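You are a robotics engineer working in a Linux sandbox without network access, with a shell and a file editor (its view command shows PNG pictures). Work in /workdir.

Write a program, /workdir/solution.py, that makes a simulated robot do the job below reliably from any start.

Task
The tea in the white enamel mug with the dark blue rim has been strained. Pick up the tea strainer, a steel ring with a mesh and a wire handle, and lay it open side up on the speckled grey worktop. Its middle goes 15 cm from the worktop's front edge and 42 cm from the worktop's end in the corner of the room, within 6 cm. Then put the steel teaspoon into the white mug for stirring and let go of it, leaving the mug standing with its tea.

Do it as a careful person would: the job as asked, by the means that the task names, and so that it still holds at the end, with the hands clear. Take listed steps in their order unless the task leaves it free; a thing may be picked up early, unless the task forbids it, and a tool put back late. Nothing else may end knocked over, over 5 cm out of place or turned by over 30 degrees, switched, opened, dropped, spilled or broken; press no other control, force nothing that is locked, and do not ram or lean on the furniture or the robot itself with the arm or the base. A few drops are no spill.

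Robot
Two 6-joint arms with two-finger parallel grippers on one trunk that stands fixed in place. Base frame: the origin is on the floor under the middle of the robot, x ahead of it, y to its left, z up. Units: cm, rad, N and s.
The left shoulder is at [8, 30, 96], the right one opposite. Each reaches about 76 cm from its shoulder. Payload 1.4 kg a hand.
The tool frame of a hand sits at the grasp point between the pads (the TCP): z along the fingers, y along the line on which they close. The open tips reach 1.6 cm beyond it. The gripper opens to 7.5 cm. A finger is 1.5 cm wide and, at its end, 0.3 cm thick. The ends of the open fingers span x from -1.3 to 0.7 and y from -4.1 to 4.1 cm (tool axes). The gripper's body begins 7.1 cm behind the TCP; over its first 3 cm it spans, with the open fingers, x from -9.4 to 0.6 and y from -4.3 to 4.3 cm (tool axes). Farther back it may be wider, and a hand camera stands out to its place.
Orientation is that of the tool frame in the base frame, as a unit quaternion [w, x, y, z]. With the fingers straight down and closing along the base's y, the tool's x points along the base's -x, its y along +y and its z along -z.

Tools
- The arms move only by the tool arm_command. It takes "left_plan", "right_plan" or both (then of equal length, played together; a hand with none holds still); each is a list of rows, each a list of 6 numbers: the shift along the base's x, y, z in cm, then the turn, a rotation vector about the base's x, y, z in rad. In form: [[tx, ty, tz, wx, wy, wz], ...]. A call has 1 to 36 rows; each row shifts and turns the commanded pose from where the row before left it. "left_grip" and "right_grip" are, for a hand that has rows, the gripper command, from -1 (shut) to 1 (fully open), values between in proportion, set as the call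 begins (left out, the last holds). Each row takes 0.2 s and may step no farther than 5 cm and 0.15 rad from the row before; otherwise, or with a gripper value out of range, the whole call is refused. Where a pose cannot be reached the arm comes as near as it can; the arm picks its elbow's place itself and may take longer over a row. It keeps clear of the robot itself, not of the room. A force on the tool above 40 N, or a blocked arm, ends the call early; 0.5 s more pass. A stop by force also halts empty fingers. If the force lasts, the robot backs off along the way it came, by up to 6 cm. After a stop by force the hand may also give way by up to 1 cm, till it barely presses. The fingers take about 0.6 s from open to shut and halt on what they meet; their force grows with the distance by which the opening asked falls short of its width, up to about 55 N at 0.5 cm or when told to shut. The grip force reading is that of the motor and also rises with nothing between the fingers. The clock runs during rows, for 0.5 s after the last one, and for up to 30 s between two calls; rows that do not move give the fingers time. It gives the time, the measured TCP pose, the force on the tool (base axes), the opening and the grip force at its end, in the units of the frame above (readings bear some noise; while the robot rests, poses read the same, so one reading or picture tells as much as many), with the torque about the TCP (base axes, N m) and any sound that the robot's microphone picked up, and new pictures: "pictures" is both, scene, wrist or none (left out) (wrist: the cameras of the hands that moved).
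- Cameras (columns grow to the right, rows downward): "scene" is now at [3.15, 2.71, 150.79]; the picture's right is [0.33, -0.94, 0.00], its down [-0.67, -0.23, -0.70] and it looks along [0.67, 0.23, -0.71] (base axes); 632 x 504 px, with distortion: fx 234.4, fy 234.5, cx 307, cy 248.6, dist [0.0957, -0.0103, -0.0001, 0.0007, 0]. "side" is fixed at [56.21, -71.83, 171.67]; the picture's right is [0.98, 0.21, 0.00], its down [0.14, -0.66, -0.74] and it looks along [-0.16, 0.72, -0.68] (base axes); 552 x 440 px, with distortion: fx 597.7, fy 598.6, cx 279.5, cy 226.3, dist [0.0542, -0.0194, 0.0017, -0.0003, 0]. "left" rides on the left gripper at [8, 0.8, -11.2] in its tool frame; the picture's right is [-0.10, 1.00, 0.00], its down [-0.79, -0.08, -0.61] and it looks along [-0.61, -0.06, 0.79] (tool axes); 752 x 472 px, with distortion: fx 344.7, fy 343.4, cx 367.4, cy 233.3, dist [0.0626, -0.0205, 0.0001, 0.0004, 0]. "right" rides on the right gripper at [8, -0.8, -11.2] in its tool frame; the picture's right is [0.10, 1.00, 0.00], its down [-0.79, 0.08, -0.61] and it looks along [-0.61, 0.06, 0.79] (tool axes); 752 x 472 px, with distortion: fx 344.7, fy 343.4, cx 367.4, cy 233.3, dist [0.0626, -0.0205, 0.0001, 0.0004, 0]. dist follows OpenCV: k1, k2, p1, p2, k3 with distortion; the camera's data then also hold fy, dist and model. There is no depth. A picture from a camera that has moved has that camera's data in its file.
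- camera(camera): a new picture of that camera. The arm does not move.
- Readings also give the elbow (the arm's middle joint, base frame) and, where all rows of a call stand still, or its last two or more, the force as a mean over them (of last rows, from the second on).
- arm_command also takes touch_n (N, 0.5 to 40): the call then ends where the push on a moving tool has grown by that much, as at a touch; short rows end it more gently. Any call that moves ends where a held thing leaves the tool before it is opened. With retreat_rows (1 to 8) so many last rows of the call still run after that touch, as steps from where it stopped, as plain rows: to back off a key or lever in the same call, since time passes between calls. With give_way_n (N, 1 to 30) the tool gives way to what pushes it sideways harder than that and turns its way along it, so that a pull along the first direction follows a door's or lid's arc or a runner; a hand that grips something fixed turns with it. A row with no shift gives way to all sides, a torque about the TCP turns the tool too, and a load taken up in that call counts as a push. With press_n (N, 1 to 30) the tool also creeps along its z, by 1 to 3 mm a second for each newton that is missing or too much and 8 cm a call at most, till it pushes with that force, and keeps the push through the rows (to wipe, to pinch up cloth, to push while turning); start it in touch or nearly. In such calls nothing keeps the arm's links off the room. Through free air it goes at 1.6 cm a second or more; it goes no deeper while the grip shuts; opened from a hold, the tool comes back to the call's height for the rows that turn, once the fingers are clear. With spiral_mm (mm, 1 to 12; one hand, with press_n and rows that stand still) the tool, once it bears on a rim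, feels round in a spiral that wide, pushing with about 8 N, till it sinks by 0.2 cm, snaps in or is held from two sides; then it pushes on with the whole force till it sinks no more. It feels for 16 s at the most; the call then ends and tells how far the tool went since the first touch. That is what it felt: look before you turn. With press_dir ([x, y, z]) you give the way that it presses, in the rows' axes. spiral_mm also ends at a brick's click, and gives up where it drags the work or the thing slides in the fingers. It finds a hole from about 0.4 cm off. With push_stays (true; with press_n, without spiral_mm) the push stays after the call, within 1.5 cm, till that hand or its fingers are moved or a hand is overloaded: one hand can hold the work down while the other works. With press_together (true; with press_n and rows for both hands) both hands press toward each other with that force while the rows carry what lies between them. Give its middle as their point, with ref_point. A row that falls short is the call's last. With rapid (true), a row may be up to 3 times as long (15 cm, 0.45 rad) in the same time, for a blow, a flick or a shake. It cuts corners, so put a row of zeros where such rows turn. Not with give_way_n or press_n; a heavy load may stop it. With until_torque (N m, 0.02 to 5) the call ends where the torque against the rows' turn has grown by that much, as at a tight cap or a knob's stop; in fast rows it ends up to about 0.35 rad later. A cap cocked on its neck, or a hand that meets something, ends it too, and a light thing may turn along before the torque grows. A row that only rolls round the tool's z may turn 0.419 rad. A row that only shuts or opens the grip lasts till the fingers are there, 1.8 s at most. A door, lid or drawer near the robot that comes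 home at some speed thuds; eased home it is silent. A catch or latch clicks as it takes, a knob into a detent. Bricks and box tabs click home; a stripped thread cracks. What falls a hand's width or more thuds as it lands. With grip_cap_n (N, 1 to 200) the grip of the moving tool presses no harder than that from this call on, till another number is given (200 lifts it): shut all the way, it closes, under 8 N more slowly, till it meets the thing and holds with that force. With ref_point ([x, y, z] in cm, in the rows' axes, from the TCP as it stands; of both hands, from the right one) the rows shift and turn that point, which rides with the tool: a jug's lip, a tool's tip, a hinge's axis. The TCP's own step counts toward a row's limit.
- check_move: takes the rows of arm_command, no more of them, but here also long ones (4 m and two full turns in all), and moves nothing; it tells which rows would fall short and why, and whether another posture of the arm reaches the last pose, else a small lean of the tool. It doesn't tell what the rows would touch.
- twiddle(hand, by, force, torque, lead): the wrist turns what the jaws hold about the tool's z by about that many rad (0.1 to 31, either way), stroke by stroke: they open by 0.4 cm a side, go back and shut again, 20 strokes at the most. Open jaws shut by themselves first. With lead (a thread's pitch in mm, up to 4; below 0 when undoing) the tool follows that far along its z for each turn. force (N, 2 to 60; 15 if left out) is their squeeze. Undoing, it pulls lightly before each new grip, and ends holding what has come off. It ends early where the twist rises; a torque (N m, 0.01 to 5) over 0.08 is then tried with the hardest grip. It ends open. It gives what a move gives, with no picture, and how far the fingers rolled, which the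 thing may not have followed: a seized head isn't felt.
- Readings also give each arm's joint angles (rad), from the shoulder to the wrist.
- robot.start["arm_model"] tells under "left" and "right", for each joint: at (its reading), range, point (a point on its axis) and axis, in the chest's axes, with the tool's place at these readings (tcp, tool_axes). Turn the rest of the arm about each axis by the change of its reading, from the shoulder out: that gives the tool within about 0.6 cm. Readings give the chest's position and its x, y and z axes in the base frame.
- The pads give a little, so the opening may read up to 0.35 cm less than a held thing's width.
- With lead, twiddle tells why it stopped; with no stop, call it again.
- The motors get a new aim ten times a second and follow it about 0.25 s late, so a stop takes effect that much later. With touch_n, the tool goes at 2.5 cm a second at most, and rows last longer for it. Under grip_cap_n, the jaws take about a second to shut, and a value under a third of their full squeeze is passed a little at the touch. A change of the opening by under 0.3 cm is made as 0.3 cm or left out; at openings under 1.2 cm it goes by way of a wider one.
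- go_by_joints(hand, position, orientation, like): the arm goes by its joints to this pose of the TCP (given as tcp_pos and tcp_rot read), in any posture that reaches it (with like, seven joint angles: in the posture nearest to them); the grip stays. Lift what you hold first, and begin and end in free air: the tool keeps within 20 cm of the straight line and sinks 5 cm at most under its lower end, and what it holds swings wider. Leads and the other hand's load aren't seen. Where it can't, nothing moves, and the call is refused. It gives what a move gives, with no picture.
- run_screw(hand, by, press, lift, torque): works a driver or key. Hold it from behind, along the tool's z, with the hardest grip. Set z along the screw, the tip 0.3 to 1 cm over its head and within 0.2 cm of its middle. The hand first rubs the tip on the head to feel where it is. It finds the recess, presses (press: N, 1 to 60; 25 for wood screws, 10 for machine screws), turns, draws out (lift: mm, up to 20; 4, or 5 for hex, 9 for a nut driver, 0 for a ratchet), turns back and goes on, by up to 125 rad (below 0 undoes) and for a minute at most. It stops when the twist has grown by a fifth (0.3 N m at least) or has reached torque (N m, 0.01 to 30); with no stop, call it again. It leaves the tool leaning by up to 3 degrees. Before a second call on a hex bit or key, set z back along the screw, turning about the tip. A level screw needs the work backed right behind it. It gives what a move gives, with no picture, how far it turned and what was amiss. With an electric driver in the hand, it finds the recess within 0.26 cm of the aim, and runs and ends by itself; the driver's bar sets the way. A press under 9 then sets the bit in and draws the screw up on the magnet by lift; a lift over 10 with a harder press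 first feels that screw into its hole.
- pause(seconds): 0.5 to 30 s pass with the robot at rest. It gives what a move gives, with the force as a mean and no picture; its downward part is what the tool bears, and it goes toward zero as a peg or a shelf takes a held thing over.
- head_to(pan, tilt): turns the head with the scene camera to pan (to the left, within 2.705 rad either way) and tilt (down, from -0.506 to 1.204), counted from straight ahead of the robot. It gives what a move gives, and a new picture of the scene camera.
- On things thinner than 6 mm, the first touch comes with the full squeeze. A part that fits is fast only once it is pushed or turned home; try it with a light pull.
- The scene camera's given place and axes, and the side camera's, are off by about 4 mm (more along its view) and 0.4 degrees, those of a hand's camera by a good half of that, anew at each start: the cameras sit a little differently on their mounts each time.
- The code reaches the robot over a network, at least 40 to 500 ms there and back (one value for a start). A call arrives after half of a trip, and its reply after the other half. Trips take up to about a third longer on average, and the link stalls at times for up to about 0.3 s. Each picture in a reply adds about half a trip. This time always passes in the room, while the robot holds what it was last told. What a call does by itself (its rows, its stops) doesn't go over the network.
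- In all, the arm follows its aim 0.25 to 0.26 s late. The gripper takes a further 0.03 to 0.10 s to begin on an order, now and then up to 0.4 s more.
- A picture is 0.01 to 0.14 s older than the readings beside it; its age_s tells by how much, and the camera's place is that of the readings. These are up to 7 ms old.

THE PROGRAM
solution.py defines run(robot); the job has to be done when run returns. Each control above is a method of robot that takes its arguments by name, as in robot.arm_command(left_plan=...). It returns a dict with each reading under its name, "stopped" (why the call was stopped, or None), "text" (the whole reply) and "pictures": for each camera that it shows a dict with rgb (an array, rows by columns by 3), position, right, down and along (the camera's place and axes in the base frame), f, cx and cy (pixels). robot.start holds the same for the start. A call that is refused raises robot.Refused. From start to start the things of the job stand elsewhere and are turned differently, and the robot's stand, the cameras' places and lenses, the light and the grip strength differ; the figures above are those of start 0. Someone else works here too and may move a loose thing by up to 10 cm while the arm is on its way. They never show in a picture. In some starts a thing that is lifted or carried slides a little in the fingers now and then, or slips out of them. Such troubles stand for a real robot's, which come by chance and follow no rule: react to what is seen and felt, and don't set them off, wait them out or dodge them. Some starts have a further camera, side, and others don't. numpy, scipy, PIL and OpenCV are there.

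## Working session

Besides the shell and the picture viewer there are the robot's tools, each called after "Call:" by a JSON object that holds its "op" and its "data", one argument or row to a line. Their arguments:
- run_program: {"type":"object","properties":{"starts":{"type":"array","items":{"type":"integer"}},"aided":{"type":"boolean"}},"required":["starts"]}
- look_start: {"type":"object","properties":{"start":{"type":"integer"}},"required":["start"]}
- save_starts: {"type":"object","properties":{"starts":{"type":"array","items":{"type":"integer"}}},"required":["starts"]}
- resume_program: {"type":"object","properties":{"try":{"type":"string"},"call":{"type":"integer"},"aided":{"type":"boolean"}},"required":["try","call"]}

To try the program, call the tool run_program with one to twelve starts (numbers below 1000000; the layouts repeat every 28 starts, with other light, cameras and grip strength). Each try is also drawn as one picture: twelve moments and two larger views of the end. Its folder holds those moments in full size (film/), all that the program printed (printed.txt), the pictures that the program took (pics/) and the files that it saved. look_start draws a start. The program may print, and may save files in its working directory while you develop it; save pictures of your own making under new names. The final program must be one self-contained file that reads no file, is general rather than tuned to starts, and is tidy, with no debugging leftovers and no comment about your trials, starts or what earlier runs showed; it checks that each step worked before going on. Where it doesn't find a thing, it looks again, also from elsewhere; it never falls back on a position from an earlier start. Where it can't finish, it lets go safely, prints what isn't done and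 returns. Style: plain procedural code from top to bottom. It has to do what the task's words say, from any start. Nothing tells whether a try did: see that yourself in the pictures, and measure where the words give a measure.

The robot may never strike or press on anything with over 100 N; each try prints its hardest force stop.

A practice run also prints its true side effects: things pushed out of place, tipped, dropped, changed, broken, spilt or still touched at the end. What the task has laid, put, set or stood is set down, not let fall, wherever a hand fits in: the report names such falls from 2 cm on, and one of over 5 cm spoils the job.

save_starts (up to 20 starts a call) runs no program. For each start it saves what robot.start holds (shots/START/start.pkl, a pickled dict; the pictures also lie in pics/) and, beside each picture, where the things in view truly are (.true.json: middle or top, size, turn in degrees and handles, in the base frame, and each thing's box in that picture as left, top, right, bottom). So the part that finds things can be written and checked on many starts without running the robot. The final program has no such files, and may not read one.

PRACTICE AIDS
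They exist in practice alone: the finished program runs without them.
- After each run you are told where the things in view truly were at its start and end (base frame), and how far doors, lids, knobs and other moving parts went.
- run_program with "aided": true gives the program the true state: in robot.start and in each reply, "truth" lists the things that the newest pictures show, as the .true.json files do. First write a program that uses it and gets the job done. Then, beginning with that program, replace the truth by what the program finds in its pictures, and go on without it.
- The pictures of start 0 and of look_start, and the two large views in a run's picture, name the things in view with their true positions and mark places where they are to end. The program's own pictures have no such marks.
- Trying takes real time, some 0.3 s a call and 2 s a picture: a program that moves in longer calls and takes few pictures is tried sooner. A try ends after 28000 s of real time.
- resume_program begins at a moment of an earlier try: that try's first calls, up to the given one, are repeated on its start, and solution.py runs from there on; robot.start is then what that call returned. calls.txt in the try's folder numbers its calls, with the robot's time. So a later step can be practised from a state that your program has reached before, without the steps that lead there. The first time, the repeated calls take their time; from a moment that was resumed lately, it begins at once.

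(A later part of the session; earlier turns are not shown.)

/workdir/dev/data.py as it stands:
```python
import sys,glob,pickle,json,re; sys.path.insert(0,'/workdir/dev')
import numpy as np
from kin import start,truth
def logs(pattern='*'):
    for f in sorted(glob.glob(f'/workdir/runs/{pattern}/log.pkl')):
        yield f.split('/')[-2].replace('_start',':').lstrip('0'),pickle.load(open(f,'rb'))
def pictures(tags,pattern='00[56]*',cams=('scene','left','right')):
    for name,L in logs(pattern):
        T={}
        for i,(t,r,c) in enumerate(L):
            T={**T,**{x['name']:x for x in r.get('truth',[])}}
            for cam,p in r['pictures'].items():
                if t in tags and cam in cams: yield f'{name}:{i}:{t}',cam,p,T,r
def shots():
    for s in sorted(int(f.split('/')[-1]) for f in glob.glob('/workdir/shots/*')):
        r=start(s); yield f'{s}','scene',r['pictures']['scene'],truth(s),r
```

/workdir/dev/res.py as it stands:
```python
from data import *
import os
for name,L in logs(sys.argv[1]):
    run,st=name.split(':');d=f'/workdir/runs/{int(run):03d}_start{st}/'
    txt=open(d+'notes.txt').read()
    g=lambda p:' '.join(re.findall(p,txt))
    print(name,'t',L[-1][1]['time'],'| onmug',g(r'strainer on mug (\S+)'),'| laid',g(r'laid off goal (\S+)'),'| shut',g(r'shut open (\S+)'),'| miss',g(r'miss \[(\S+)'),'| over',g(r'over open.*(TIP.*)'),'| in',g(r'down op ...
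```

Call:
{"op": "run_program", "data": {
  "starts": [2,4,14,17,22,24],
  "aided": true
}}

```text
start 2: the program ran to its end; ended at 204 s after 107 calls; force stops 0; side effects: none; picture: runs/012_start2/film.png
truly, at the start (base frame, cm): tea strainer middle [44.7, 5.8, 100.7], turned -90.0 degrees; store unit worktop top [68.4, -8.0, 91.0], turned -90.0 degrees; teaspoon middle [59.4, -8.2, 91.7], turned -107.0 degrees; enamel mug middle [45.0, 4.0, 95.0], turned -80.0 degrees; mug middle [51.0, 34.7, 95.7], turned -90.0 degrees; folded cleaning cloth middle [53.0, -30.0, 91.3], its own corners [[44.9, -21.8, 91.1], [44.8, -22.5, 91.3], [45.3, -22.4, 91.4], [45.6, -22.1, 91.6]], 26% lying open; marker pen middle [50.0, -50.0, 91.9], turned -20.0 degrees; top store unit drawer middle [62.2, 35.7, 77.9], slid to 0.0 (shut 0.0, open 47.5); kettle switch middle [65.3, 38.3, 94.8], turned to 0.0 degrees (shut 0.0, open 14.0); labelled sachet middle [68.0, -27.0, 91.4]; left store unit cupboard drawer middle [62.2, -10.4, 77.9], slid to 0.0 (shut 0.0, open 47.5); labelled sachet middle [68.0, -40.0, 91.4]; batch card middle [51.0, -65.0, 91.0], its own corners [[46.8, -58.9, 91.0], [47.7, -71.6, 91.0], [55.2, -71.1, 91.0], [54.3, -58.4, 91.0]], 100% lying open; second store unit drawer middle [62.2, 35.7, 63.5], slid to 0.0 (shut 0.0, open 47.5); right store unit cupboard drawer middle [62.2, -54.1, 77.9], slid to 0.0 (shut 0.0, open 47.5)
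truly, at the end (base frame, cm): tea strainer middle [51.9, 19.8, 93.4], turned 2.0 degrees; store unit worktop top [68.4, -8.0, 91.0], turned -90.0 degrees; teaspoon middle [46.2, 6.0, 96.7], turned -174.0 degrees; enamel mug middle [45.0, 4.0, 95.0], turned -80.0 degrees; mug middle [51.0, 34.7, 95.7], turned -90.0 degrees; marker pen middle [50.0, -50.0, 91.9], turned -20.0 degrees; folded cleaning cloth middle [53.0, -30.0, 91.3], its own corners [[44.9, -21.8, 91.1], [44.8, -22.5, 91.3], [45.3, -22.4, 91.4], [45.6, -22.1, 91.6]], 26% lying open; batch card middle [51.0, -65.0, 91.0], its own corners [[46.8, -58.9, 91.0], [47.7, -71.6, 91.0], [55.2, -71.1, 91.0], [54.3, -58.4, 91.0]], 100% lying open
truly, parts that move: top store unit drawer slides from 0 (shut) to 475 (open) mm: 0 at the start, 0 to 0 on the way, 0 at the end; kettle switch turns from 0 (shut) to 14 (open) degrees: 0 at the start, 0 to 0 on the way, 0 at the end; left store unit cupboard drawer slides from 0 (shut) to 475 (open) mm: 0 at the start, 0 to 0 on the way, 0 at the end; second store unit drawer slides from 0 (shut) to 475 (open) mm: 0 at the start, 0 to 0 on the way, 0 at the end; right store unit cupboard drawer slides from 0 (shut) to 475 (open) mm: 0 at the start, 0 to 0 on the way, 0 at the end; kettle lid turns from 0 (shut) to 82 (open) degrees: -0 at the start, -0 to -0 on the way, -0 at the end

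start 4: the program ran to its end; ended at 930 s after 292 calls; force stops 0; side effects: none; picture: runs/012_start4/film.png
truly, at the start (base frame, cm): tea strainer middle [49.7, 8.4, 100.7], turned -90.0 degrees; store unit worktop top [68.4, -8.0, 91.0], turned -90.0 degrees; teaspoon middle [55.1, -7.9, 91.7], turned 51.0 degrees; enamel mug middle [50.0, 6.6, 95.0], turned -80.0 degrees; folded cleaning cloth middle [53.0, -30.0, 91.3], its own corners [[44.9, -21.8, 91.1], [44.8, -22.5, 91.3], [45.3, -22.4, 91.4], [45.6, -22.1, 91.6]], 26% lying open; mug middle [56.1, 37.3, 95.7], turned -90.0 degrees; marker pen middle [50.0, -50.0, 91.9], turned -20.0 degrees; top store unit drawer middle [62.2, 35.7, 77.9], slid to 0.0 (shut 0.0, open 47.5); kettle switch middle [65.3, 38.3, 94.8], turned to 0.0 degrees (shut 0.0, open 14.0); labelled sachet middle [68.0, -27.0, 91.4]; left store unit cupboard drawer middle [62.2, -10.4, 77.9], slid to 0.0 (shut 0.0, open 47.5); labelled sachet middle [68.0, -40.0, 91.4]; second store unit drawer middle [62.2, 35.7, 63.5], slid to 0.0 (shut 0.0, open 47.5); batch card middle [51.0, -65.0, 91.0], its own corners [[46.8, -58.9, 91.0], [47.7, -71.6, 91.0], [55.2, -71.1, 91.0], [54.3, -58.4, 91.0]], 100% lying open; right store unit cupboard drawer middle [62.2, -54.1, 77.9], slid to 0.0 (shut 0.0, open 47.5)
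truly, at the end (base frame, cm): tea strainer middle [51.7, 19.3, 93.4], turned -11.0 degrees; store unit worktop top [68.4, -8.0, 91.0], turned -90.0 degrees; teaspoon middle [48.0, 8.3, 96.8], turned -19.0 degrees; enamel mug middle [50.0, 6.6, 95.0], turned -80.0 degrees; marker pen middle [50.0, -50.0, 91.9], turned -20.0 degrees; folded cleaning cloth middle [53.0, -30.0, 91.3], its own corners [[44.9, -21.8, 91.1], [44.8, -22.5, 91.3], [45.3, -22.4, 91.4], [45.6, -22.1, 91.6]], 26% lying open; mug middle [56.1, 37.3, 95.7], turned -90.0 degrees; batch card middle [51.0, -65.0, 91.0], its own corners [[46.8, -58.9, 91.0], [47.7, -71.6, 91.0], [55.2, -71.1, 91.0], [54.3, -58.4, 91.0]], 100% lying open
truly, parts that move: top store unit drawer slides from 0 (shut) to 475 (open) mm: 0 at the start, 0 to 0 on the way, 0 at the end; kettle switch turns from 0 (shut) to 14 (open) degrees: 0 at the start, 0 to 0 on the way, 0 at the end; left store unit cupboard drawer slides from 0 (shut) to 475 (open) mm: 0 at the start, 0 to 0 on the way, 0 at the end; second store unit drawer slides from 0 (shut) to 475 (open) mm: 0 at the start, 0 to 0 on the way, 0 at the end; right store unit cupboard drawer slides from 0 (shut) to 475 (open) mm: 0 at the start, 0 to 0 on the way, 0 at the end; kettle lid turns from 0 (shut) to 82 (open) degrees: -0 at the start, -0 to -0 on the way, -0 at the end
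Setback: the spoon doesn't show in the mug
Setback: the spoon doesn't show in any picture
Setback: the spoon doesn't show in any picture
Setback: the spoon doesn't show in any picture
Setback: the spoon doesn't show in any picture
Setback: the spoon doesn't show in any picture
Setback: the spoon doesn't show in any picture
Setback: the spoon doesn't show in any picture
Setback: the spoon doesn't show in any picture
Setback: the spoon isn't where it was expected
Not done: the spoon isn't in the mug.

start 14: the program ran to its end; ended at 126 s after 67 calls; force stops 0; side effects: none; picture: runs/012_start14/film.png
truly, at the start (base frame, cm): tea strainer middle [58.1, 5.8, 100.7], turned -90.0 degrees; store unit worktop top [83.4, -8.0, 91.0], turned -90.0 degrees; teaspoon middle [58.9, -16.2, 91.7], turned 142.0 degrees; enamel mug middle [58.4, 4.0, 95.0], turned -80.0 degrees; mug middle [64.4, 34.7, 95.7], turned -90.0 degrees; folded cleaning cloth middle [68.0, -30.0, 91.3], its own corners [[59.9, -21.8, 91.1], [59.8, -22.5, 91.3], [60.3, -22.4, 91.4], [60.6, -22.1, 91.6]], 26% lying open; marker pen middle [65.0, -50.0, 91.9], turned -20.0 degrees; top store unit drawer middle [77.2, 35.7, 77.9], slid to 0.0 (shut 0.0, open 47.5); kettle switch middle [80.3, 38.3, 94.8], turned to 0.0 degrees (shut 0.0, open 14.0); labelled sachet middle [83.0, -27.0, 91.4]; batch card middle [66.0, -65.0, 91.0], its own corners [[61.8, -58.9, 91.0], [62.7, -71.6, 91.0], [70.2, -71.1, 91.0], [69.3, -58.4, 91.0]], 100% lying open; left store unit cupboard drawer middle [77.2, -10.4, 77.9], slid to 0.0 (shut 0.0, open 47.5); labelled sachet middle [83.0, -40.0, 91.4]
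truly, at the end (base frame, cm): tea strainer middle [69.3, 17.9, 93.4], turned -5.0 degrees; store unit worktop top [83.4, -8.0, 91.0], turned -90.0 degrees; teaspoon middle [59.7, 4.8, 96.7], turned -167.0 degrees; enamel mug middle [58.4, 4.0, 95.0], turned -80.0 degrees
truly, parts that move: top store unit drawer slides from 0 (shut) to 475 (open) mm: 0 at the start, 0 to 0 on the way, 0 at the end; kettle switch turns from 0 (shut) to 14 (open) degrees: 0 at the start, 0 to 0 on the way, 0 at the end; left store unit cupboard drawer slides from 0 (shut) to 475 (open) mm: 0 at the start, 0 to 0 on the way, 0 at the end; kettle lid turns from 0 (shut) to 82 (open) degrees: -0 at the start, -0 to -0 on the way, -0 at the end; second store unit drawer slides from 0 (shut) to 475 (open) mm: 0 at the start, 0 to 0 on the way, 0 at the end; right store unit cupboard drawer slides from 0 (shut) to 475 (open) mm: 0 at the start, 0 to 0 on the way, 0 at the end

start 17: the program ran to its end; ended at 220 s after 125 calls; force stops 0; side effects: none; picture: runs/012_start17/film.png
truly, at the start (base frame, cm): tea strainer middle [64.7, 2.1, 100.7], turned -90.0 degrees; store unit worktop top [83.4, -8.0, 91.0], turned -90.0 degrees; teaspoon middle [62.6, -11.2, 91.7], turned -172.0 degrees; enamel mug middle [65.0, 0.3, 95.0], turned -80.0 degrees; folded cleaning cloth middle [68.0, -30.0, 91.3], its own corners [[59.9, -21.8, 91.1], [59.8, -22.5, 91.3], [60.3, -22.4, 91.4], [60.6, -22.1, 91.6]], 26% lying open; mug middle [71.1, 31.1, 95.7], turned -90.0 degrees; top store unit drawer middle [77.2, 35.7, 77.9], slid to 0.0 (shut 0.0, open 47.5); kettle switch middle [80.3, 38.3, 94.8], turned to 0.0 degrees (shut 0.0, open 14.0); labelled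 sachet middle [83.0, -27.0, 91.4]; batch card middle [66.0, -65.0, 91.0], its own corners [[61.8, -58.9, 91.0], [62.7, -71.6, 91.0], [70.2, -71.1, 91.0], [69.3, -58.4, 91.0]], 100% lying open; left store unit cupboard drawer middle [77.2, -10.4, 77.9], slid to 0.0 (shut 0.0, open 47.5); labelled sachet middle [83.0, -40.0, 91.4]
truly, at the end (base frame, cm): tea strainer middle [66.0, 19.0, 93.4], turned -25.0 degrees; store unit worktop top [83.4, -8.0, 91.0], turned -90.0 degrees; teaspoon middle [63.2, 2.6, 96.8], turned -42.0 degrees; enamel mug middle [65.0, 0.3, 95.0], turned -80.0 degrees
truly, parts that move: top store unit drawer slides from 0 (shut) to 475 (open) mm: 0 at the start, 0 to 0 on the way, 0 at the end; kettle switch turns from 0 (shut) to 14 (open) degrees: 0 at the start, 0 to 0 on the way, 0 at the end; left store unit cupboard drawer slides from 0 (shut) to 475 (open) mm: 0 at the start, 0 to 0 on the way, 0 at the end; kettle lid turns from 0 (shut) to 82 (open) degrees: -0 at the start, -0 to -0 on the way, -0 at the end; second store unit drawer slides from 0 (shut) to 475 (open) mm: 0 at the start, 0 to 0 on the way, 0 at the end

start 22: the program ran to its end; ended at 136 s after 71 calls; force stops 0; side effects: none; picture: runs/012_start22/film.png
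truly, at the start (base frame, cm): tea strainer middle [58.6, 5.8, 100.7], turned -90.0 degrees; store unit worktop top [83.4, -8.0, 91.0], turned -90.0 degrees; teaspoon middle [54.8, -11.8, 91.7], turned 92.0 degrees; enamel mug middle [58.9, 4.0, 95.0], turned -80.0 degrees; mug middle [65.0, 34.7, 95.7], turned -90.0 degrees; folded cleaning cloth middle [68.0, -30.0, 91.3], its own corners [[59.9, -21.8, 91.1], [59.8, -22.5, 91.3], [60.3, -22.4, 91.4], [60.6, -22.1, 91.6]], 26% lying open; marker pen middle [65.0, -50.0, 91.9], turned -20.0 degrees; top store unit drawer middle [77.2, 35.7, 77.9], slid to 0.0 (shut 0.0, open 47.5); kettle switch middle [80.3, 38.3, 94.8], turned to 0.0 degrees (shut 0.0, open 14.0); labelled sachet middle [83.0, -27.0, 91.4]; batch card middle [66.0, -65.0, 91.0], its own corners [[61.8, -58.9, 91.0], [62.7, -71.6, 91.0], [70.2, -71.1, 91.0], [69.3, -58.4, 91.0]], 100% lying open; left store unit cupboard drawer middle [77.2, -10.4, 77.9], slid to 0.0 (shut 0.0, open 47.5); labelled sachet middle [83.0, -40.0, 91.4]
truly, at the end (base frame, cm): tea strainer middle [67.1, 18.7, 93.4], turned -17.0 degrees; store unit worktop top [83.4, -8.0, 91.0], turned -90.0 degrees; teaspoon middle [58.6, 3.8, 96.7], turned 57.0 degrees; enamel mug middle [58.9, 4.0, 95.0], turned -80.0 degrees
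truly, parts that move: top store unit drawer slides from 0 (shut) to 475 (open) mm: 0 at the start, 0 to 0 on the way, 0 at the end; kettle switch turns from 0 (shut) to 14 (open) degrees: 0 at the start, 0 to 0 on the way, 0 at the end; left store unit cupboard drawer slides from 0 (shut) to 475 (open) mm: 0 at the start, 0 to 0 on the way, 0 at the end; second store unit drawer slides from 0 (shut) to 475 (open) mm: 0 at the start, 0 to 0 on the way, 0 at the end; kettle lid turns from 0 (shut) to 82 (open) degrees: -0 at the start, -0 to -0 on the way, -0 at the end

start 24: the program ran to its end; ended at 223 s after 93 calls; force stops 0; side effects: none; picture: runs/012_start24/film.png
truly, at the start (base frame, cm): tea strainer middle [58.7, 5.8, 100.7], turned -90.0 degrees; store unit worktop top [83.4, -8.0, 91.0], turned -90.0 degrees; teaspoon middle [61.4, -14.1, 91.7], turned 180.0 degrees; enamel mug middle [59.0, 4.0, 95.0], turned -80.0 degrees; mug middle [65.0, 34.7, 95.7], turned -90.0 degrees; folded cleaning cloth middle [68.0, -30.0, 91.3], its own corners [[59.9, -21.8, 91.1], [59.8, -22.5, 91.3], [60.3, -22.4, 91.4], [60.6, -22.1, 91.6]], 26% lying open; marker pen middle [65.0, -50.0, 91.9], turned -20.0 degrees; top store unit drawer middle [77.2, 35.7, 77.9], slid to 0.0 (shut 0.0, open 47.5); kettle switch middle [80.3, 38.3, 94.8], turned to 0.0 degrees (shut 0.0, open 14.0); labelled sachet middle [83.0, -27.0, 91.4]; left store unit cupboard drawer middle [77.2, -10.4, 77.9], slid to 0.0 (shut 0.0, open 47.5); batch card middle [66.0, -65.0, 91.0], its own corners [[61.8, -58.9, 91.0], [62.7, -71.6, 91.0], [70.2, -71.1, 91.0], [69.3, -58.4, 91.0]], 100% lying open; labelled sachet middle [83.0, -40.0, 91.4]
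truly, at the end (base frame, cm): tea strainer middle [73.2, 15.1, 93.4], turned -110.0 degrees; store unit worktop top [83.4, -8.0, 91.0], turned -90.0 degrees; teaspoon middle [61.4, -14.1, 91.7], turned 180.0 degrees; enamel mug middle [59.4, 4.1, 95.0], turned -79.0 degrees
truly, parts that move: top store unit drawer slides from 0 (shut) to 475 (open) mm: 0 at the start, 0 to 0 on the way, 0 at the end; kettle switch turns from 0 (shut) to 14 (open) degrees: 0 at the start, 0 to 0 on the way, 0 at the end; left store unit cupboard drawer slides from 0 (shut) to 475 (open) mm: 0 at the start, 0 to 0 on the way, 0 at the end; kettle lid turns from 0 (shut) to 82 (open) degrees: -0 at the start, -0 to -0 on the way, -0 at the end; second store unit drawer slides from 0 (shut) to 475 (open) mm: 0 at the start, 0 to 0 on the way, 0 at the end
Setback: stopped in row 3 (left hand): the held thing left the tool; the commanded pose is now the measured one
Setback: the strainer isn't where it was expected
Setback: the strainer isn't where it was expected
Setback: stopped in row 5 (left hand): the held thing left the tool; the commanded pose is now the measured one
Setback: no grip on the strainer is within reach
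Setback: no grip on the strainer is within reach
Setback: no grip on the strainer is within reach
Setback: no grip on the strainer is within reach
Not done: the strainer isn't in its place, and the spoon isn't in the mug.
```

```bash
cd /workdir/dev && python3 res.py '012*'; cd ..; cut -c1-150 runs/012_start24/notes.txt | head -70
```

```text
12:14 t 126.0 | onmug 0.29 | laid 0.59 | shut 1.72 0.61 | miss 0.68 | over TIP [-1.2 -1.5 11.1] err [-0.8 -1.6 0.6] | in [-2.6 -1.8 3.6] | seen 0.37
12:17 t 219.6 | onmug 0.3 | laid 2.57 | shut 0.23 0.55 0.57 | miss -2.06 0.73 -1.94 -0.04 | over TIP [0.2 -1.4 12.6] err [-0 -1.3 2] | in [2.1 -2.1 3.6] | seen 0.19 0.31
12:2 t 204.2 | onmug 0.2 | laid 1.1 | shut 1.76 0.44 0.68 | miss -1.04 -0.21 0.67 | over TIP [-2.3 0.5 11.1] err [-2.2 0.7 0.5] | in [-3.2 -0.3 1.8] | seen 0.47
12:22 t 136.4 | onmug 0.34 | laid 2.02 | shut 1.7 0.74 | miss -0.03 | over TIP [0.9 0.4 9.9] err [0.7 0.1 -0.8] | in [1.6 2.1 0.5] | seen 0.08 0.35
12:24 t 222.7 | onmug 0.32 0.25 0.04 0.04 0.05 0.05 0.05 0.04 | laid  | shut 1.73 0.27 1.6 | miss  | over  | in  | seen 
12:4 t 929.5 | onmug 0.26 | laid 1.22 | shut 1.74 0.74 | miss 1.83 -0.4 | over TIP [0.8 -2 9.5] err [0.4 -1.9 -0.9] | in [2.2 -1 0.6] | seen 0.14 0.12
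edges 0.04 10.67 0.26
mug 0.29
  look -3 0 3 30 hid 0 steep 29.06 cost 3.55
  see mug 1.3 score 0.47 moved [-0.8 -1.7 -0.2 -0.7 -0.9 -0]
strainer on mug 0.32
  strainer off [-0.4 0.7 0.5 -0.3 -1.8 -0.8]
strainer plan [left -11.6 40 0 16 2.88 3.43]
  look -3 0 3 -15 hid 0 steep 13.33 cost 7.23
  see mug 1 score 0.39 moved [-1 -0.7 0.1 -2.6 -1.6 -0]
  see strainer 0.4 score 0.38 moved [0.2 0.1 -0.3 -0.1 1.1 1.3]
  see strainer 0.55 score 0.33 moved [-0.2 0.1 0.2 -1.3 1 0.2]
  see strainer 0.25 score 0.33 moved [-0.2 0.1 -0.2 -0.8 0.1 -0.1]
  error [-0.72 0.71 -0.28]
  16 shut open 1.73 Fz 1.5 true [58.7 5.8 100.7] -88 8 off [-0.8 -0.6 0.2]
  17 lifted open 1.67 Fz -2.8 true [58.5 5.6 101.5] -89 9 off [-0.9 -1.1 -1.1]
  !! call 18 stopped in row 3 (left hand): the held thing left the tool; the commanded pose is now the measured one []
SETBACK 18 stopped in row 3 (left hand): the held thing left the tool; the commanded pose is now the measured one
  18 down open 0 Fz -1.8 true [60.5 10.2 99.1] -113 14 off [-2.8 2.3 -8.2]
  20 free open 2.21 Fz -6.3 true [60.5 10.2 99.1] -113 14 off [-1.8 0.6 -13.3]
mug 0.37
  look -3 0 3 30 hid 0 steep 29.07 cost 3.56
  see mug 1.3 score 0.45 moved [-1 -1.8 -0.4 0.1 -1.2 0]
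strainer on mug 0.25
  strainer off [-0.8 1.3 -2 1.1 30.5 5.1]
strainer plan [left -7 45 20 28 13.04 13.31]
  look -3 3 3 -15 hid 0.04 steep 28.18 cost 4.64
  see mug 1 score 0.42 moved [-1.2 -1 0.1 -2.4 -2.6 -0.1]
  see strainer 0.4 score 0.49 moved [0.1 0.5 -0.1 -0.2 -3 -5.3]
  see strainer 0.55 score 0.39 moved [-0.2 0.2 -0 -2.6 0.5 0.4]
  see strainer 0.25 score 0.38 moved [0.2 0.1 0 1 0.5 0.2]
  error [-0.47 0.47 -0.44]
  34 shut open 0.27 Fz -0.2 true [60.5 10.4 99.6] -117 55 off [-1.5 0.3 0.9]
  35 lifted open 0.27 Fz -5 true [60 10.4 102.3] -117 56 off [-1.6 0.1 0.9]
  36 over open 0.27 Fz 1.8 true [66.8 19.7 98.8] -67 23 off [-1.8 -0.6 0.8]
  touch [0.39 0.43 0.34 0.52 0.35 0.39 0.2 0.06] [2.4 1.4 2.4 2.7 1.1 2.2 1.9 1.5 3.1] lag 0.89
  45 down open 0.27 Fz 3.1 true [66.9 19.7 94.1] -66 22 off [-1.9 -0.6 0.9]
  47 free open 5 Fz -1.9 true [66.5 19.5 94.6] -67 20 off [-0.9 -1 -2.3]
  look -3 3 9 0 hid 0 steep 34.84 cost 2.97
  see strainer 1 score 0.1 moved [-1.1 -2.4 -0.1 -2.8 5.6 -6.2]
SETBACK 49 the strainer isn't where it was expected
mug 0.38
  look -3 0 3 30 hid 0 steep 29.06 cost 3.56
  see mug 1.3 score 0.56 moved [-0.8 -1.6 -0.3 -0.5 -1.1 -0]
strainer on mug 0.04
strainer on worktop 0.2 [67.94 18.12] -68.56
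  strainer off [0.2 1.1 -0.4 -0.1 3 -0.5]
strainer plan [left -7 15 0 28 6.47 8.67]
  look -6 0 3 -15 hid 0.01 steep 37.73 cost 2.55
  see strainer 1 score 0.15 moved [3.4 0.6 0.7 -1.3 0.3 11.6]
SETBACK 56 the strainer isn't where it was expected
mug 0.38
  look -3 0 3 30 hid 0 steep 29.06 cost 3.56
  see mug 1.3 score 0.56 moved [-0.9 -1.6 -0.2 -0.3 -1 -0]
strainer on mug 0.04
strainer on worktop 0.4 [74.9 12.24] -60.65
  strainer off [-0.3 0.4 -0.3 -0.2 3 -0.6]
strainer plan [left -7 30 0 28 7.86 8.35]
  look -6 3 3 -15 hid 0 steep 27.31 cost 4.81
  see strainer 1 score 0.21 moved [-0.7 -0.5 -0.5 1.1 -1.1 -0.4]
  see strainer 0.55 score 0.23 moved [0.3 0.1 -0.3 -1 -0.6 1.4]
  see strainer 0.25 score 0.39 moved [0 -0 0.1 0.2 0.7 -0.5]
  error [-0.4 -0.04 -0.24]
  70 shut open 1.6 Fz 0.8 true [72.6 15.6 93.4] -61 2 off [-0.4 -0.4 0.2]
  !! call 71 stopped in row 5 (left hand): the held thing left the tool; the commanded pose is now the measured one []
SETBACK 71 stopped in row 5 (left hand): the held thing left the tool; the commanded pose is now the measured one
  73 down open 0.2 Fz 3.5 true [73.7 15.8 93.9] -72 55 off [0.2 -0.1 -0.9]
  75 free open 2.41 Fz -0.4 true [73.2 15.1 93.4] -110 3 off [1.8 -1.5 -3.6]
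mug 0.38
  look -3 0 3 30 hid 0 steep 29.06 cost 3.56
  see mug 1.3 score 0.56 moved [-0.8 -1.7 -0.2 -0.7 -1.1 -0]
```

```bash
cd /workdir && ls && wc -l src/*.py dev/*.py && cat src/40_flow.py
```

```text
build.sh
crop.py
dev
mont.py
pics
runs
shots
solution.py
src
start0
summ.py
v
   363 src/10_head.py
   230 src/20_see.py
   199 src/25_find.py
   206 src/30_plan.py
   338 src/40_flow.py
    41 dev/aid.py
    76 dev/base0.py
    16 dev/data.py
     8 dev/ed.py
    47 dev/exp_grip.py
    22 dev/exp_roll.py
     8 dev/fake.py
    59 dev/flow_aid.py
    16 dev/handview.py
    48 dev/kin.py
    24 dev/lib.py
    13 dev/moves.py
    17 dev/pics.py
    31 dev/plan0.py
     7 dev/res.py
    33 dev/show.py
    27 dev/spy.py
    30 dev/t1.py
    15 dev/t10.py
    15 dev/t11.py
    18 dev/t12.py
    24 dev/t13.py
    19 dev/t2.py
    12 dev/t3.py
    31 dev/t4.py
    24 dev/t5.py
    12 dev/t6.py
    20 dev/t7.py
    28 dev/t8.py
    15 dev/t9.py
  2092 total


# ---------------------------------------------------------------- looking around

HEAD_POSES = [(0.15, 0.85), (0.45, 0.75), (-0.1, 0.95)]
SAG = 0.5  # how much lower than it reads a hand hangs


def head_view(job, pan, tilt):
    if job["head"] != (pan, tilt):
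        job["robot"].head_to(pan=pan, tilt=tilt)
        job["head"] = (pan, tilt)
    region = np.stack(combinations([22, 100], [-50, 90], [WORKTOP - 6, WORKTOP + 9]), -1)
    job["robot"].tag = job["robot"].tag or 'survey' #DEV
    return view_of(job["robot"].camera(camera="scene")["pictures"]["scene"], 2, region)


def head_views(job):
    """Views of the head, turned one way after another, with the arms out of the way. Each renews the map."""
    for hand in HANDS:
        park(job, hand)
    for pan, tilt in HEAD_POSES:
        view = head_view(job, pan, tilt)
        if map_worktop(job, view):
            yield view


def survey(job):
    view = next(head_views(job), None)
    check(view, "the worktop and the enamel mug don't show")
    return view


def recognise(view, thing, guess, share=1.0):
    """A thing's pose in a hand's view; the guess is off by about that share of the usual doubt."""
    doubt = thing["doubt"] * np.repeat([share, np.sqrt(share)], 3)
    pose, score = fit(view, thing["outline"], guess, doubt, thing["pivot"])
    note('  see', thing['name'], share, 'score', score, 'moved', dev(guess @ shift(*thing['pivot']), pose @ shift(*thing['pivot']))) #DEV
    check(score > thing["enough"], f"the {thing['name']} isn't where it was expected")
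    return pose


def look_from(job, hand, near, points, distance):
    """A view of points from a hand close to the tool pose near, with the other hand out of the way."""
    park(job, HANDS[1 - HANDS.index(hand)])
    travel(job, hand, plan_look(job, hand, near, points, distance))
    job["robot"].tag = 'wide' if distance < 25 else 'overlook' #DEV
    return look(job, hand)


def hand_views(job, first):
    """Views of the mug and its surroundings from one hand after the other, set true by where the mug is in them."""
    for aside in (0, 8, -8):
        for hand in sorted(HANDS, key=lambda name: name != first):
            x, y, _ = job["mug"][:3, 3] - job[hand]["base"]
            spot = shift(*job["mug"][:3, 3]) @ turn("z", np.degrees(np.arctan2(y, x))) @ shift(0, aside, 0)
            points = np.r_[at(job["mug"], np.r_[arc(2, MUG_HEIGHT), arc(5, MUG_HEIGHT)]), at(spot, arc(10, MUG_HEIGHT))]
            view = look_from(job, hand, spot @ shift(-10, 0, 16) @ pointing_down(10.0), points, 27.0)
            error = recognise(view, MUG, job["mug"], 1.3) @ np.linalg.inv(job["mug"])
            yield {**copy_of(view), "matrix": view["matrix"] @ error, "eye": eye_in(view, error)}


def nearer_hand(job):
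    return "left" if job["expected"][1] > 0 else "right"


def locate(job, thing, find, *sources):
    """A thing's pose from the first view of these sources that shows it."""
    for views in sources:
        for view in views:
            pose = find(job, view)
            if pose is not None:
                return pose
    job["ruled out"] = []
    raise Setback(f"the {thing['name']} doesn't show in any picture")


def inspect(job, hand, thing, pose, near):
    """Brings the hand's camera over a thing and gives the thing's pose as this hand sees it."""
    view = look_from(job, hand, near, at(pose, thing["outline"](80 * UP)[:, 0]), 20.0)
    if pose[2, 3] > WORKTOP + MUG_HEIGHT - 1:
        return recognise(view, thing, recognise(view, MUG, job["mug"]) @ np.linalg.inv(job["mug"]) @ pose, 0.4)
    return recognise(view, thing, shift(0, 0, SAG) @ pose)


# ---------------------------------------------------------------- taking things and putting them down

def aimed(planned, seen, grip):
    """The tool's pose for a grip on a thing that is seen a little off its planned place and heading."""
    tool = turn("z", heading(seen) - heading(planned)) @ planned @ grip
    tool[:3, 3] = at(seen, grip[:3, 3])
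    return tool


def close_in(job, hand, thing, pose, grip, opening):
    """Brings the open fingers to just short of their grip, looking on the way. Gives the thing's pose as last seen."""
    job["ruled out"].append(at(pose, thing["balls"][0, :3]))
    seen = inspect(job, hand, thing, pose, backed_off(pose @ grip, 2.5, 2.5))
    job["ruled out"], job["expected"] = [], pose[:2, 3]
    job[hand]["failed"].append(joints_for(job[hand], pose @ grip)[0])
    hover = backed_off(aimed(pose, seen, grip), 2.5, 2.5)
    if clearance(job, hand, hover, FULL_OPENING, touching=True) < 2:
        set_opening(job, hand, opening)
    travel(job, hand, hover)
    job["robot"].tag = 'hover' #DEV
    seen = recognise(look(job, hand), thing, seen, 0.55)
    set_opening(job, hand, opening)
    return seen


def as_obstacle(pose, balls):
    return [(at(pose, part[:, :3])[:, 2].max() + 1 - WORKTOP, footprint(pose, part)) for part in (balls[:3], balls[3:])]


def above_mug(job, radius):
    """The room that a thing on or in the mug may take up, as an obstacle."""
    return [(MUG_HEIGHT + 4, footprint(job["mug"], np.array([[0, 0, 0, radius]])))]


def note_grip(job, hand, thing, pose, seen, hold):
    """Notes the hand's load, where it can be let go, and how far the hand's readings lie from what the head sees."""
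    error = at(seen, hold[:3, 3]) - at(pose, hold[:3, 3])
    error[:2] *= min(0.9, 2.0 / (0.01 + np.hypot(*error[:2])))
    job[hand].update(load=held_balls(hold, thing["balls"]), rest=tool_pose(job, hand), error=shift(*error))
    note('  error', error) #DEV
    job['hold'] = (thing, hold); state(job, hand, 'shut') #DEV


def holding(job, hand):
    return job[hand]["load"] is not None and opening_of(job, hand) > 0.01


def lift(job, hand):
    go_straight(job, hand, backed_off(job[hand]["rest"], 0.5, 3.0), 1.0)
    state(job, hand, 'lifted') #DEV
    check(holding(job, hand), f"the {hand} hand has lost its load")
    job[hand]["failed"] = []


def let_go(job, hand, opening, back, up):
    state(job, hand, 'down') #DEV
    set_opening(job, hand, opening)
    job[hand]["load"], job["expected"] = None, tool_pose(job, hand)[:2, 3]
    go_straight(job, hand, backed_off(job[hand]["aim"], back, up), 1.0)
    state(job, hand, 'free') #DEV


def put_down(job, hand, tool, opening):
    """Carries the load to a tool pose, feels for the worktop and lets go."""
    tool = job[hand]["error"] @ tool
    travel(job, hand, backed_off(tool, 0, 3.5), job[hand]["load"])
    state(job, hand, 'over') #DEV
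    check(holding(job, hand), f"the {hand} hand has lost its load")
    job[hand]["rest"] = tool
    go_straight(job, hand, backed_off(tool, 0, 1.4), 0.8)
    touch_down(job, hand, 3.2)
    let_go(job, hand, opening, 1.5, 4.5)


def recover(job):
    """After a setback, puts back what a hand still holds, and opens a hand that has lost its load."""
    for hand in HANDS:
        arm = job[hand]
        if holding(job, hand) and np.linalg.norm(tool_pose(job, hand)[:3, 3] - arm["rest"][:3, 3]) > 1:
            travel(job, hand, backed_off(arm["rest"], 0.5, 3.0), arm["load"])
            go_straight(job, hand, arm["rest"], 0.8)
        if arm["load"] is not None:
            let_go(job, hand, min(opening_of(job, hand) + 2.2, FULL_OPENING), 2.5, 3.5)


# ---------------------------------------------------------------- the strainer

def take_strainer(job):
    """Picks the strainer up by its handle. Gives the hand and its hold."""
    survey(job)
    job["loose"] = above_mug(job, 9.0)
    strainer = locate(job, STRAINER, find_strainer, hand_views(job, nearer_hand(job)))
    job["loose"] = []
    note('  strainer off', dev(true_strainer(job['robot'].T), strainer) if job['robot'].T else '') #DEV
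    hand, grip, hold = plan_strainer(job, strainer)
    job["loose"] = as_obstacle(strainer, STRAINER_BALLS)
    seen = close_in(job, hand, STRAINER, strainer, grip, STRAINER_OPENING)
    settle(job, hand, aimed(strainer, seen, grip))
    job["robot"].tag = 'at' #DEV
    seen = recognise(look(job, hand), STRAINER, seen, 0.25)
    set_opening(job, hand, 0, 14.0)  # a hard squeeze would snap the flat handle on edge
    width = opening_of(job, hand)
    if width < 0.6:
        roll = np.degrees(np.arcsin(hold[2, 1]))
        hold = turn("x", np.copysign(90, seen[:3, 2] @ tool_pose(job, hand)[:3, 1]) - roll) @ hold
    note_grip(job, hand, STRAINER, strainer, seen, hold)
    check(0.05 < width < 2.2, "the fingers haven't got the strainer by its handle")
    lift(job, hand)
    job["loose"] = []
    return hand, hold


def lay_strainer(job):
    hand, hold = take_strainer(job)
    place, cost = plan_laying(job, hand, hold, strainer_places(job))
    check(np.isfinite(cost), "the strainer can't be laid down in this grip")
    put_down(job, hand, place, STRAINER_OPENING)

    released, error = place @ np.linalg.inv(hold), job[hand]["error"]
    laid = shift(*released[:2, 3], WORKTOP) @ turn("z", heading(released)) @ strainer_at_rest()
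    job["loose"] = as_obstacle(laid, STRAINER_BALLS)
    seen = inspect(job, hand, STRAINER, shift(0, 0, -SAG) @ error @ laid, job[hand]["aim"])
    laid = shift(*(seen - error)[:2, 3], WORKTOP) @ turn("z", heading(seen)) @ strainer_at_rest()
    off = np.linalg.norm(at(laid, [STRAINER_MIDDLE, 0, 0])[:2] - strainer_goal(job))
    note('laid off goal', off, at(laid, [STRAINER_MIDDLE, 0, 0])[:2], heading(laid)) #DEV
    check(off < TOLERANCE - 1, f"the strainer lies {off:.1f} cm from its place")
    job["laid"], job["loose"], job["expected"] = laid, as_obstacle(laid, STRAINER_BALLS), job["mug"][:2, 3]


# ---------------------------------------------------------------- the spoon

def straddle(job, hand, spoon, seen, grip):
    """Sets the fingertips on the worktop at both sides of the handle. Gives the spoon's pose as felt and seen there."""
    along = at(grip, FINGERTIP)[0]
    close_up = {**SPOON, "doubt": np.array([1.0, 0.4, 0.1, 4, 3, 3]), "pivot": (along, 0, 0), "enough": 0.12}
    for height, leeway in ((2.0, 0.7), (1.2, 1.0), (1.2, 1.6)):
        settle(job, hand, backed_off(aimed(spoon, seen, grip), 0, height))
        go_straight(job, hand, shift(0, 0, -0.6) @ job[hand]["aim"], 0.6)
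        touch_down(job, hand, height + 2.4, 5.0)
        tool = tool_pose(job, hand)
        tip = at(tool, FINGERTIP)
        raised = FINGERTIP_RADIUS + 0.1 + opening_of(job, hand) / 2 * abs(tool[2, 1])
        job["robot"].tag = 'at' #DEV
        seen = recognise(look(job, hand), close_up, shift(*tip) @ turn("z", heading(seen)) @ shift(-along, 0, -raised))
        miss = at(np.linalg.inv(seen), tip)[:2] - [along, 0]
        note('  miss', miss, 'over worktop', tip[2] - raised - WORKTOP) #DEV
        if np.abs(miss).max() < leeway:
            return seen
        go_straight(job, hand, backed_off(tool, 0, 1.5))
    raise Setback("the fingers don't get to the spoon's handle")


def take_spoon(job):
    """Picks the spoon up. Gives the hand, its hold and, if the spoon must be turned first, where to put it down."""
    spoon = locate(job, SPOON, find_spoon, head_views(job), hand_views(job, nearer_hand(job)))
    hand, grip, opening, put = plan_spoon(job, spoon, 3.0 + 3.0 * job["turned"])
    seen = straddle(job, hand, spoon, close_in(job, hand, SPOON, spoon, grip, opening), grip)
    set_opening(job, hand, 1.6)
    go_straight(job, hand, shift(0, 0, -0.1 - opening / 2 * abs(grip[2, 1])) @ job[hand]["aim"])
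    hold = spoon_hold(seen, tool_pose(job, hand))
    set_opening(job, hand, 0)
    note_grip(job, hand, SPOON, spoon, seen, hold)
    check(0.01 < opening_of(job, hand) < 0.95, "the fingers haven't got the spoon by its handle")
    if put is None and opening_of(job, hand) < 0.3:
        job["on edge"] += 1
        check(job["on edge"] > 2, "the spoon has turned on edge in the fingers")
    lift(job, hand)
    return hand, hold, put


def check_mug(job, hand):
    """Makes sure, looking past the arm, that the mug doesn't stand somewhere else by now."""
    view = head_view(job, *job["head"])
    cube = np.stack(combinations([-1, 1], [-1, 1], [-1, 1]), -1)
    for centre, radius in zip(*arm_balls(job[hand], tool_pose(job, hand), 1.0)):
        hide(view, centre + radius * cube)
    mug = find_enamel_mug(job, view)
    check(mug is None or np.linalg.norm(mug[:3, 3] - job["mug"][:3, 3]) < 1.8, "the mug has been moved")


def dip_spoon(job):
    """Takes the spoon, turning it on the worktop first if need be, lowers it into the mug and lets go."""
    job["loose"] = as_obstacle(job["laid"], STRAINER_BALLS)
    hand, hold, put = take_spoon(job)
    while put is not None:
        put_down(job, hand, put, SPOON_OPENING)
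        job["turned"] += 1
        check(job["turned"] < 5, "the spoon still lies awkwardly")
        hand, hold, put = take_spoon(job)

    over, inside, cost = plan_dipping(job, hand, hold)
    note('  dip', job['dip'], 'hold', at(hold, FINGERTIP)[0]) #DEV
    check(np.isfinite(cost), "the spoon can't be brought into the mug in this grip")
    travel(job, hand, job[hand]["error"] @ over, job[hand]["load"])
    settle(job, hand, job[hand]["error"] @ over)
    job["robot"].tag = 'over'; look(job, hand); job["robot"].tag = 'over' #DEV
    check_mug(job, hand)
    state(job, hand, 'over') #DEV
    check(holding(job, hand), f"the {hand} hand has lost its load")
    job["dipped by"] = hand
    go_straight(job, hand, job[hand]["error"] @ inside, 1.0)
    let_go(job, hand, RELEASE_OPENING, 4.0, 1.0)
    go_straight(job, hand, backed_off(job[hand]["aim"], 0, 3))


def stand_spoon(job):
    if not job["dipped by"]:
        dip_spoon(job)
    job["loose"] = as_obstacle(job["laid"], STRAINER_BALLS) + above_mug(job, 6.5)
    survey(job)
    for _, view in zip(HANDS, hand_views(job, job["dipped by"])):
        score = spoon_in_mug(job, view)
        note('spoon in mug', score) #DEV
        if score > 0.2:
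            return
    job["dipped by"] = None
    raise Setback("the spoon doesn't show in the mug")


# ---------------------------------------------------------------- the job

def keep_trying(job, step, times):
    """Repeats a step, from a new look each time, until it has worked. False if it doesn't."""
    for _ in range(times):
        try:
            recover(job)
            step(job)
            return True
        except (Setback, job["robot"].Refused) as trouble:
            print("Setback:", trouble)
            note('SETBACK', len(job['robot'].log) - 1, trouble) #DEV
    return False


def park_both(job):
    for hand in HANDS:
        park(job, hand)


def run(robot):
    job = {"robot": robot, "reply": robot.start, "head": None, "ruled out": [], "loose": [], "laid": None,
           "turned": 0, "on edge": 0, "dipped by": None}
    for hand in HANDS:
        tool, view = tool_pose(job, hand), view_of(robot.start["pictures"][hand])
        job[hand] = read_arm(robot.start["arm_model"][hand], np.array(robot.start["chest position"]))
        job[hand].update(aim=tool, load=None, failed=[], sight={"matrix": view["matrix"] @ tool, "eye": eye_in(view, tool),
                                                     "hidden": view["hidden"]})
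    if not keep_trying(job, lay_strainer, 8):
        print("Not done: the strainer isn't in its place, and the spoon isn't in the mug.")
    elif not keep_trying(job, stand_spoon, 10):
        print("Not done: the spoon isn't in the mug.")
    if not keep_trying(job, park_both, 3):
        print("Not done: the hands aren't clear.")
```

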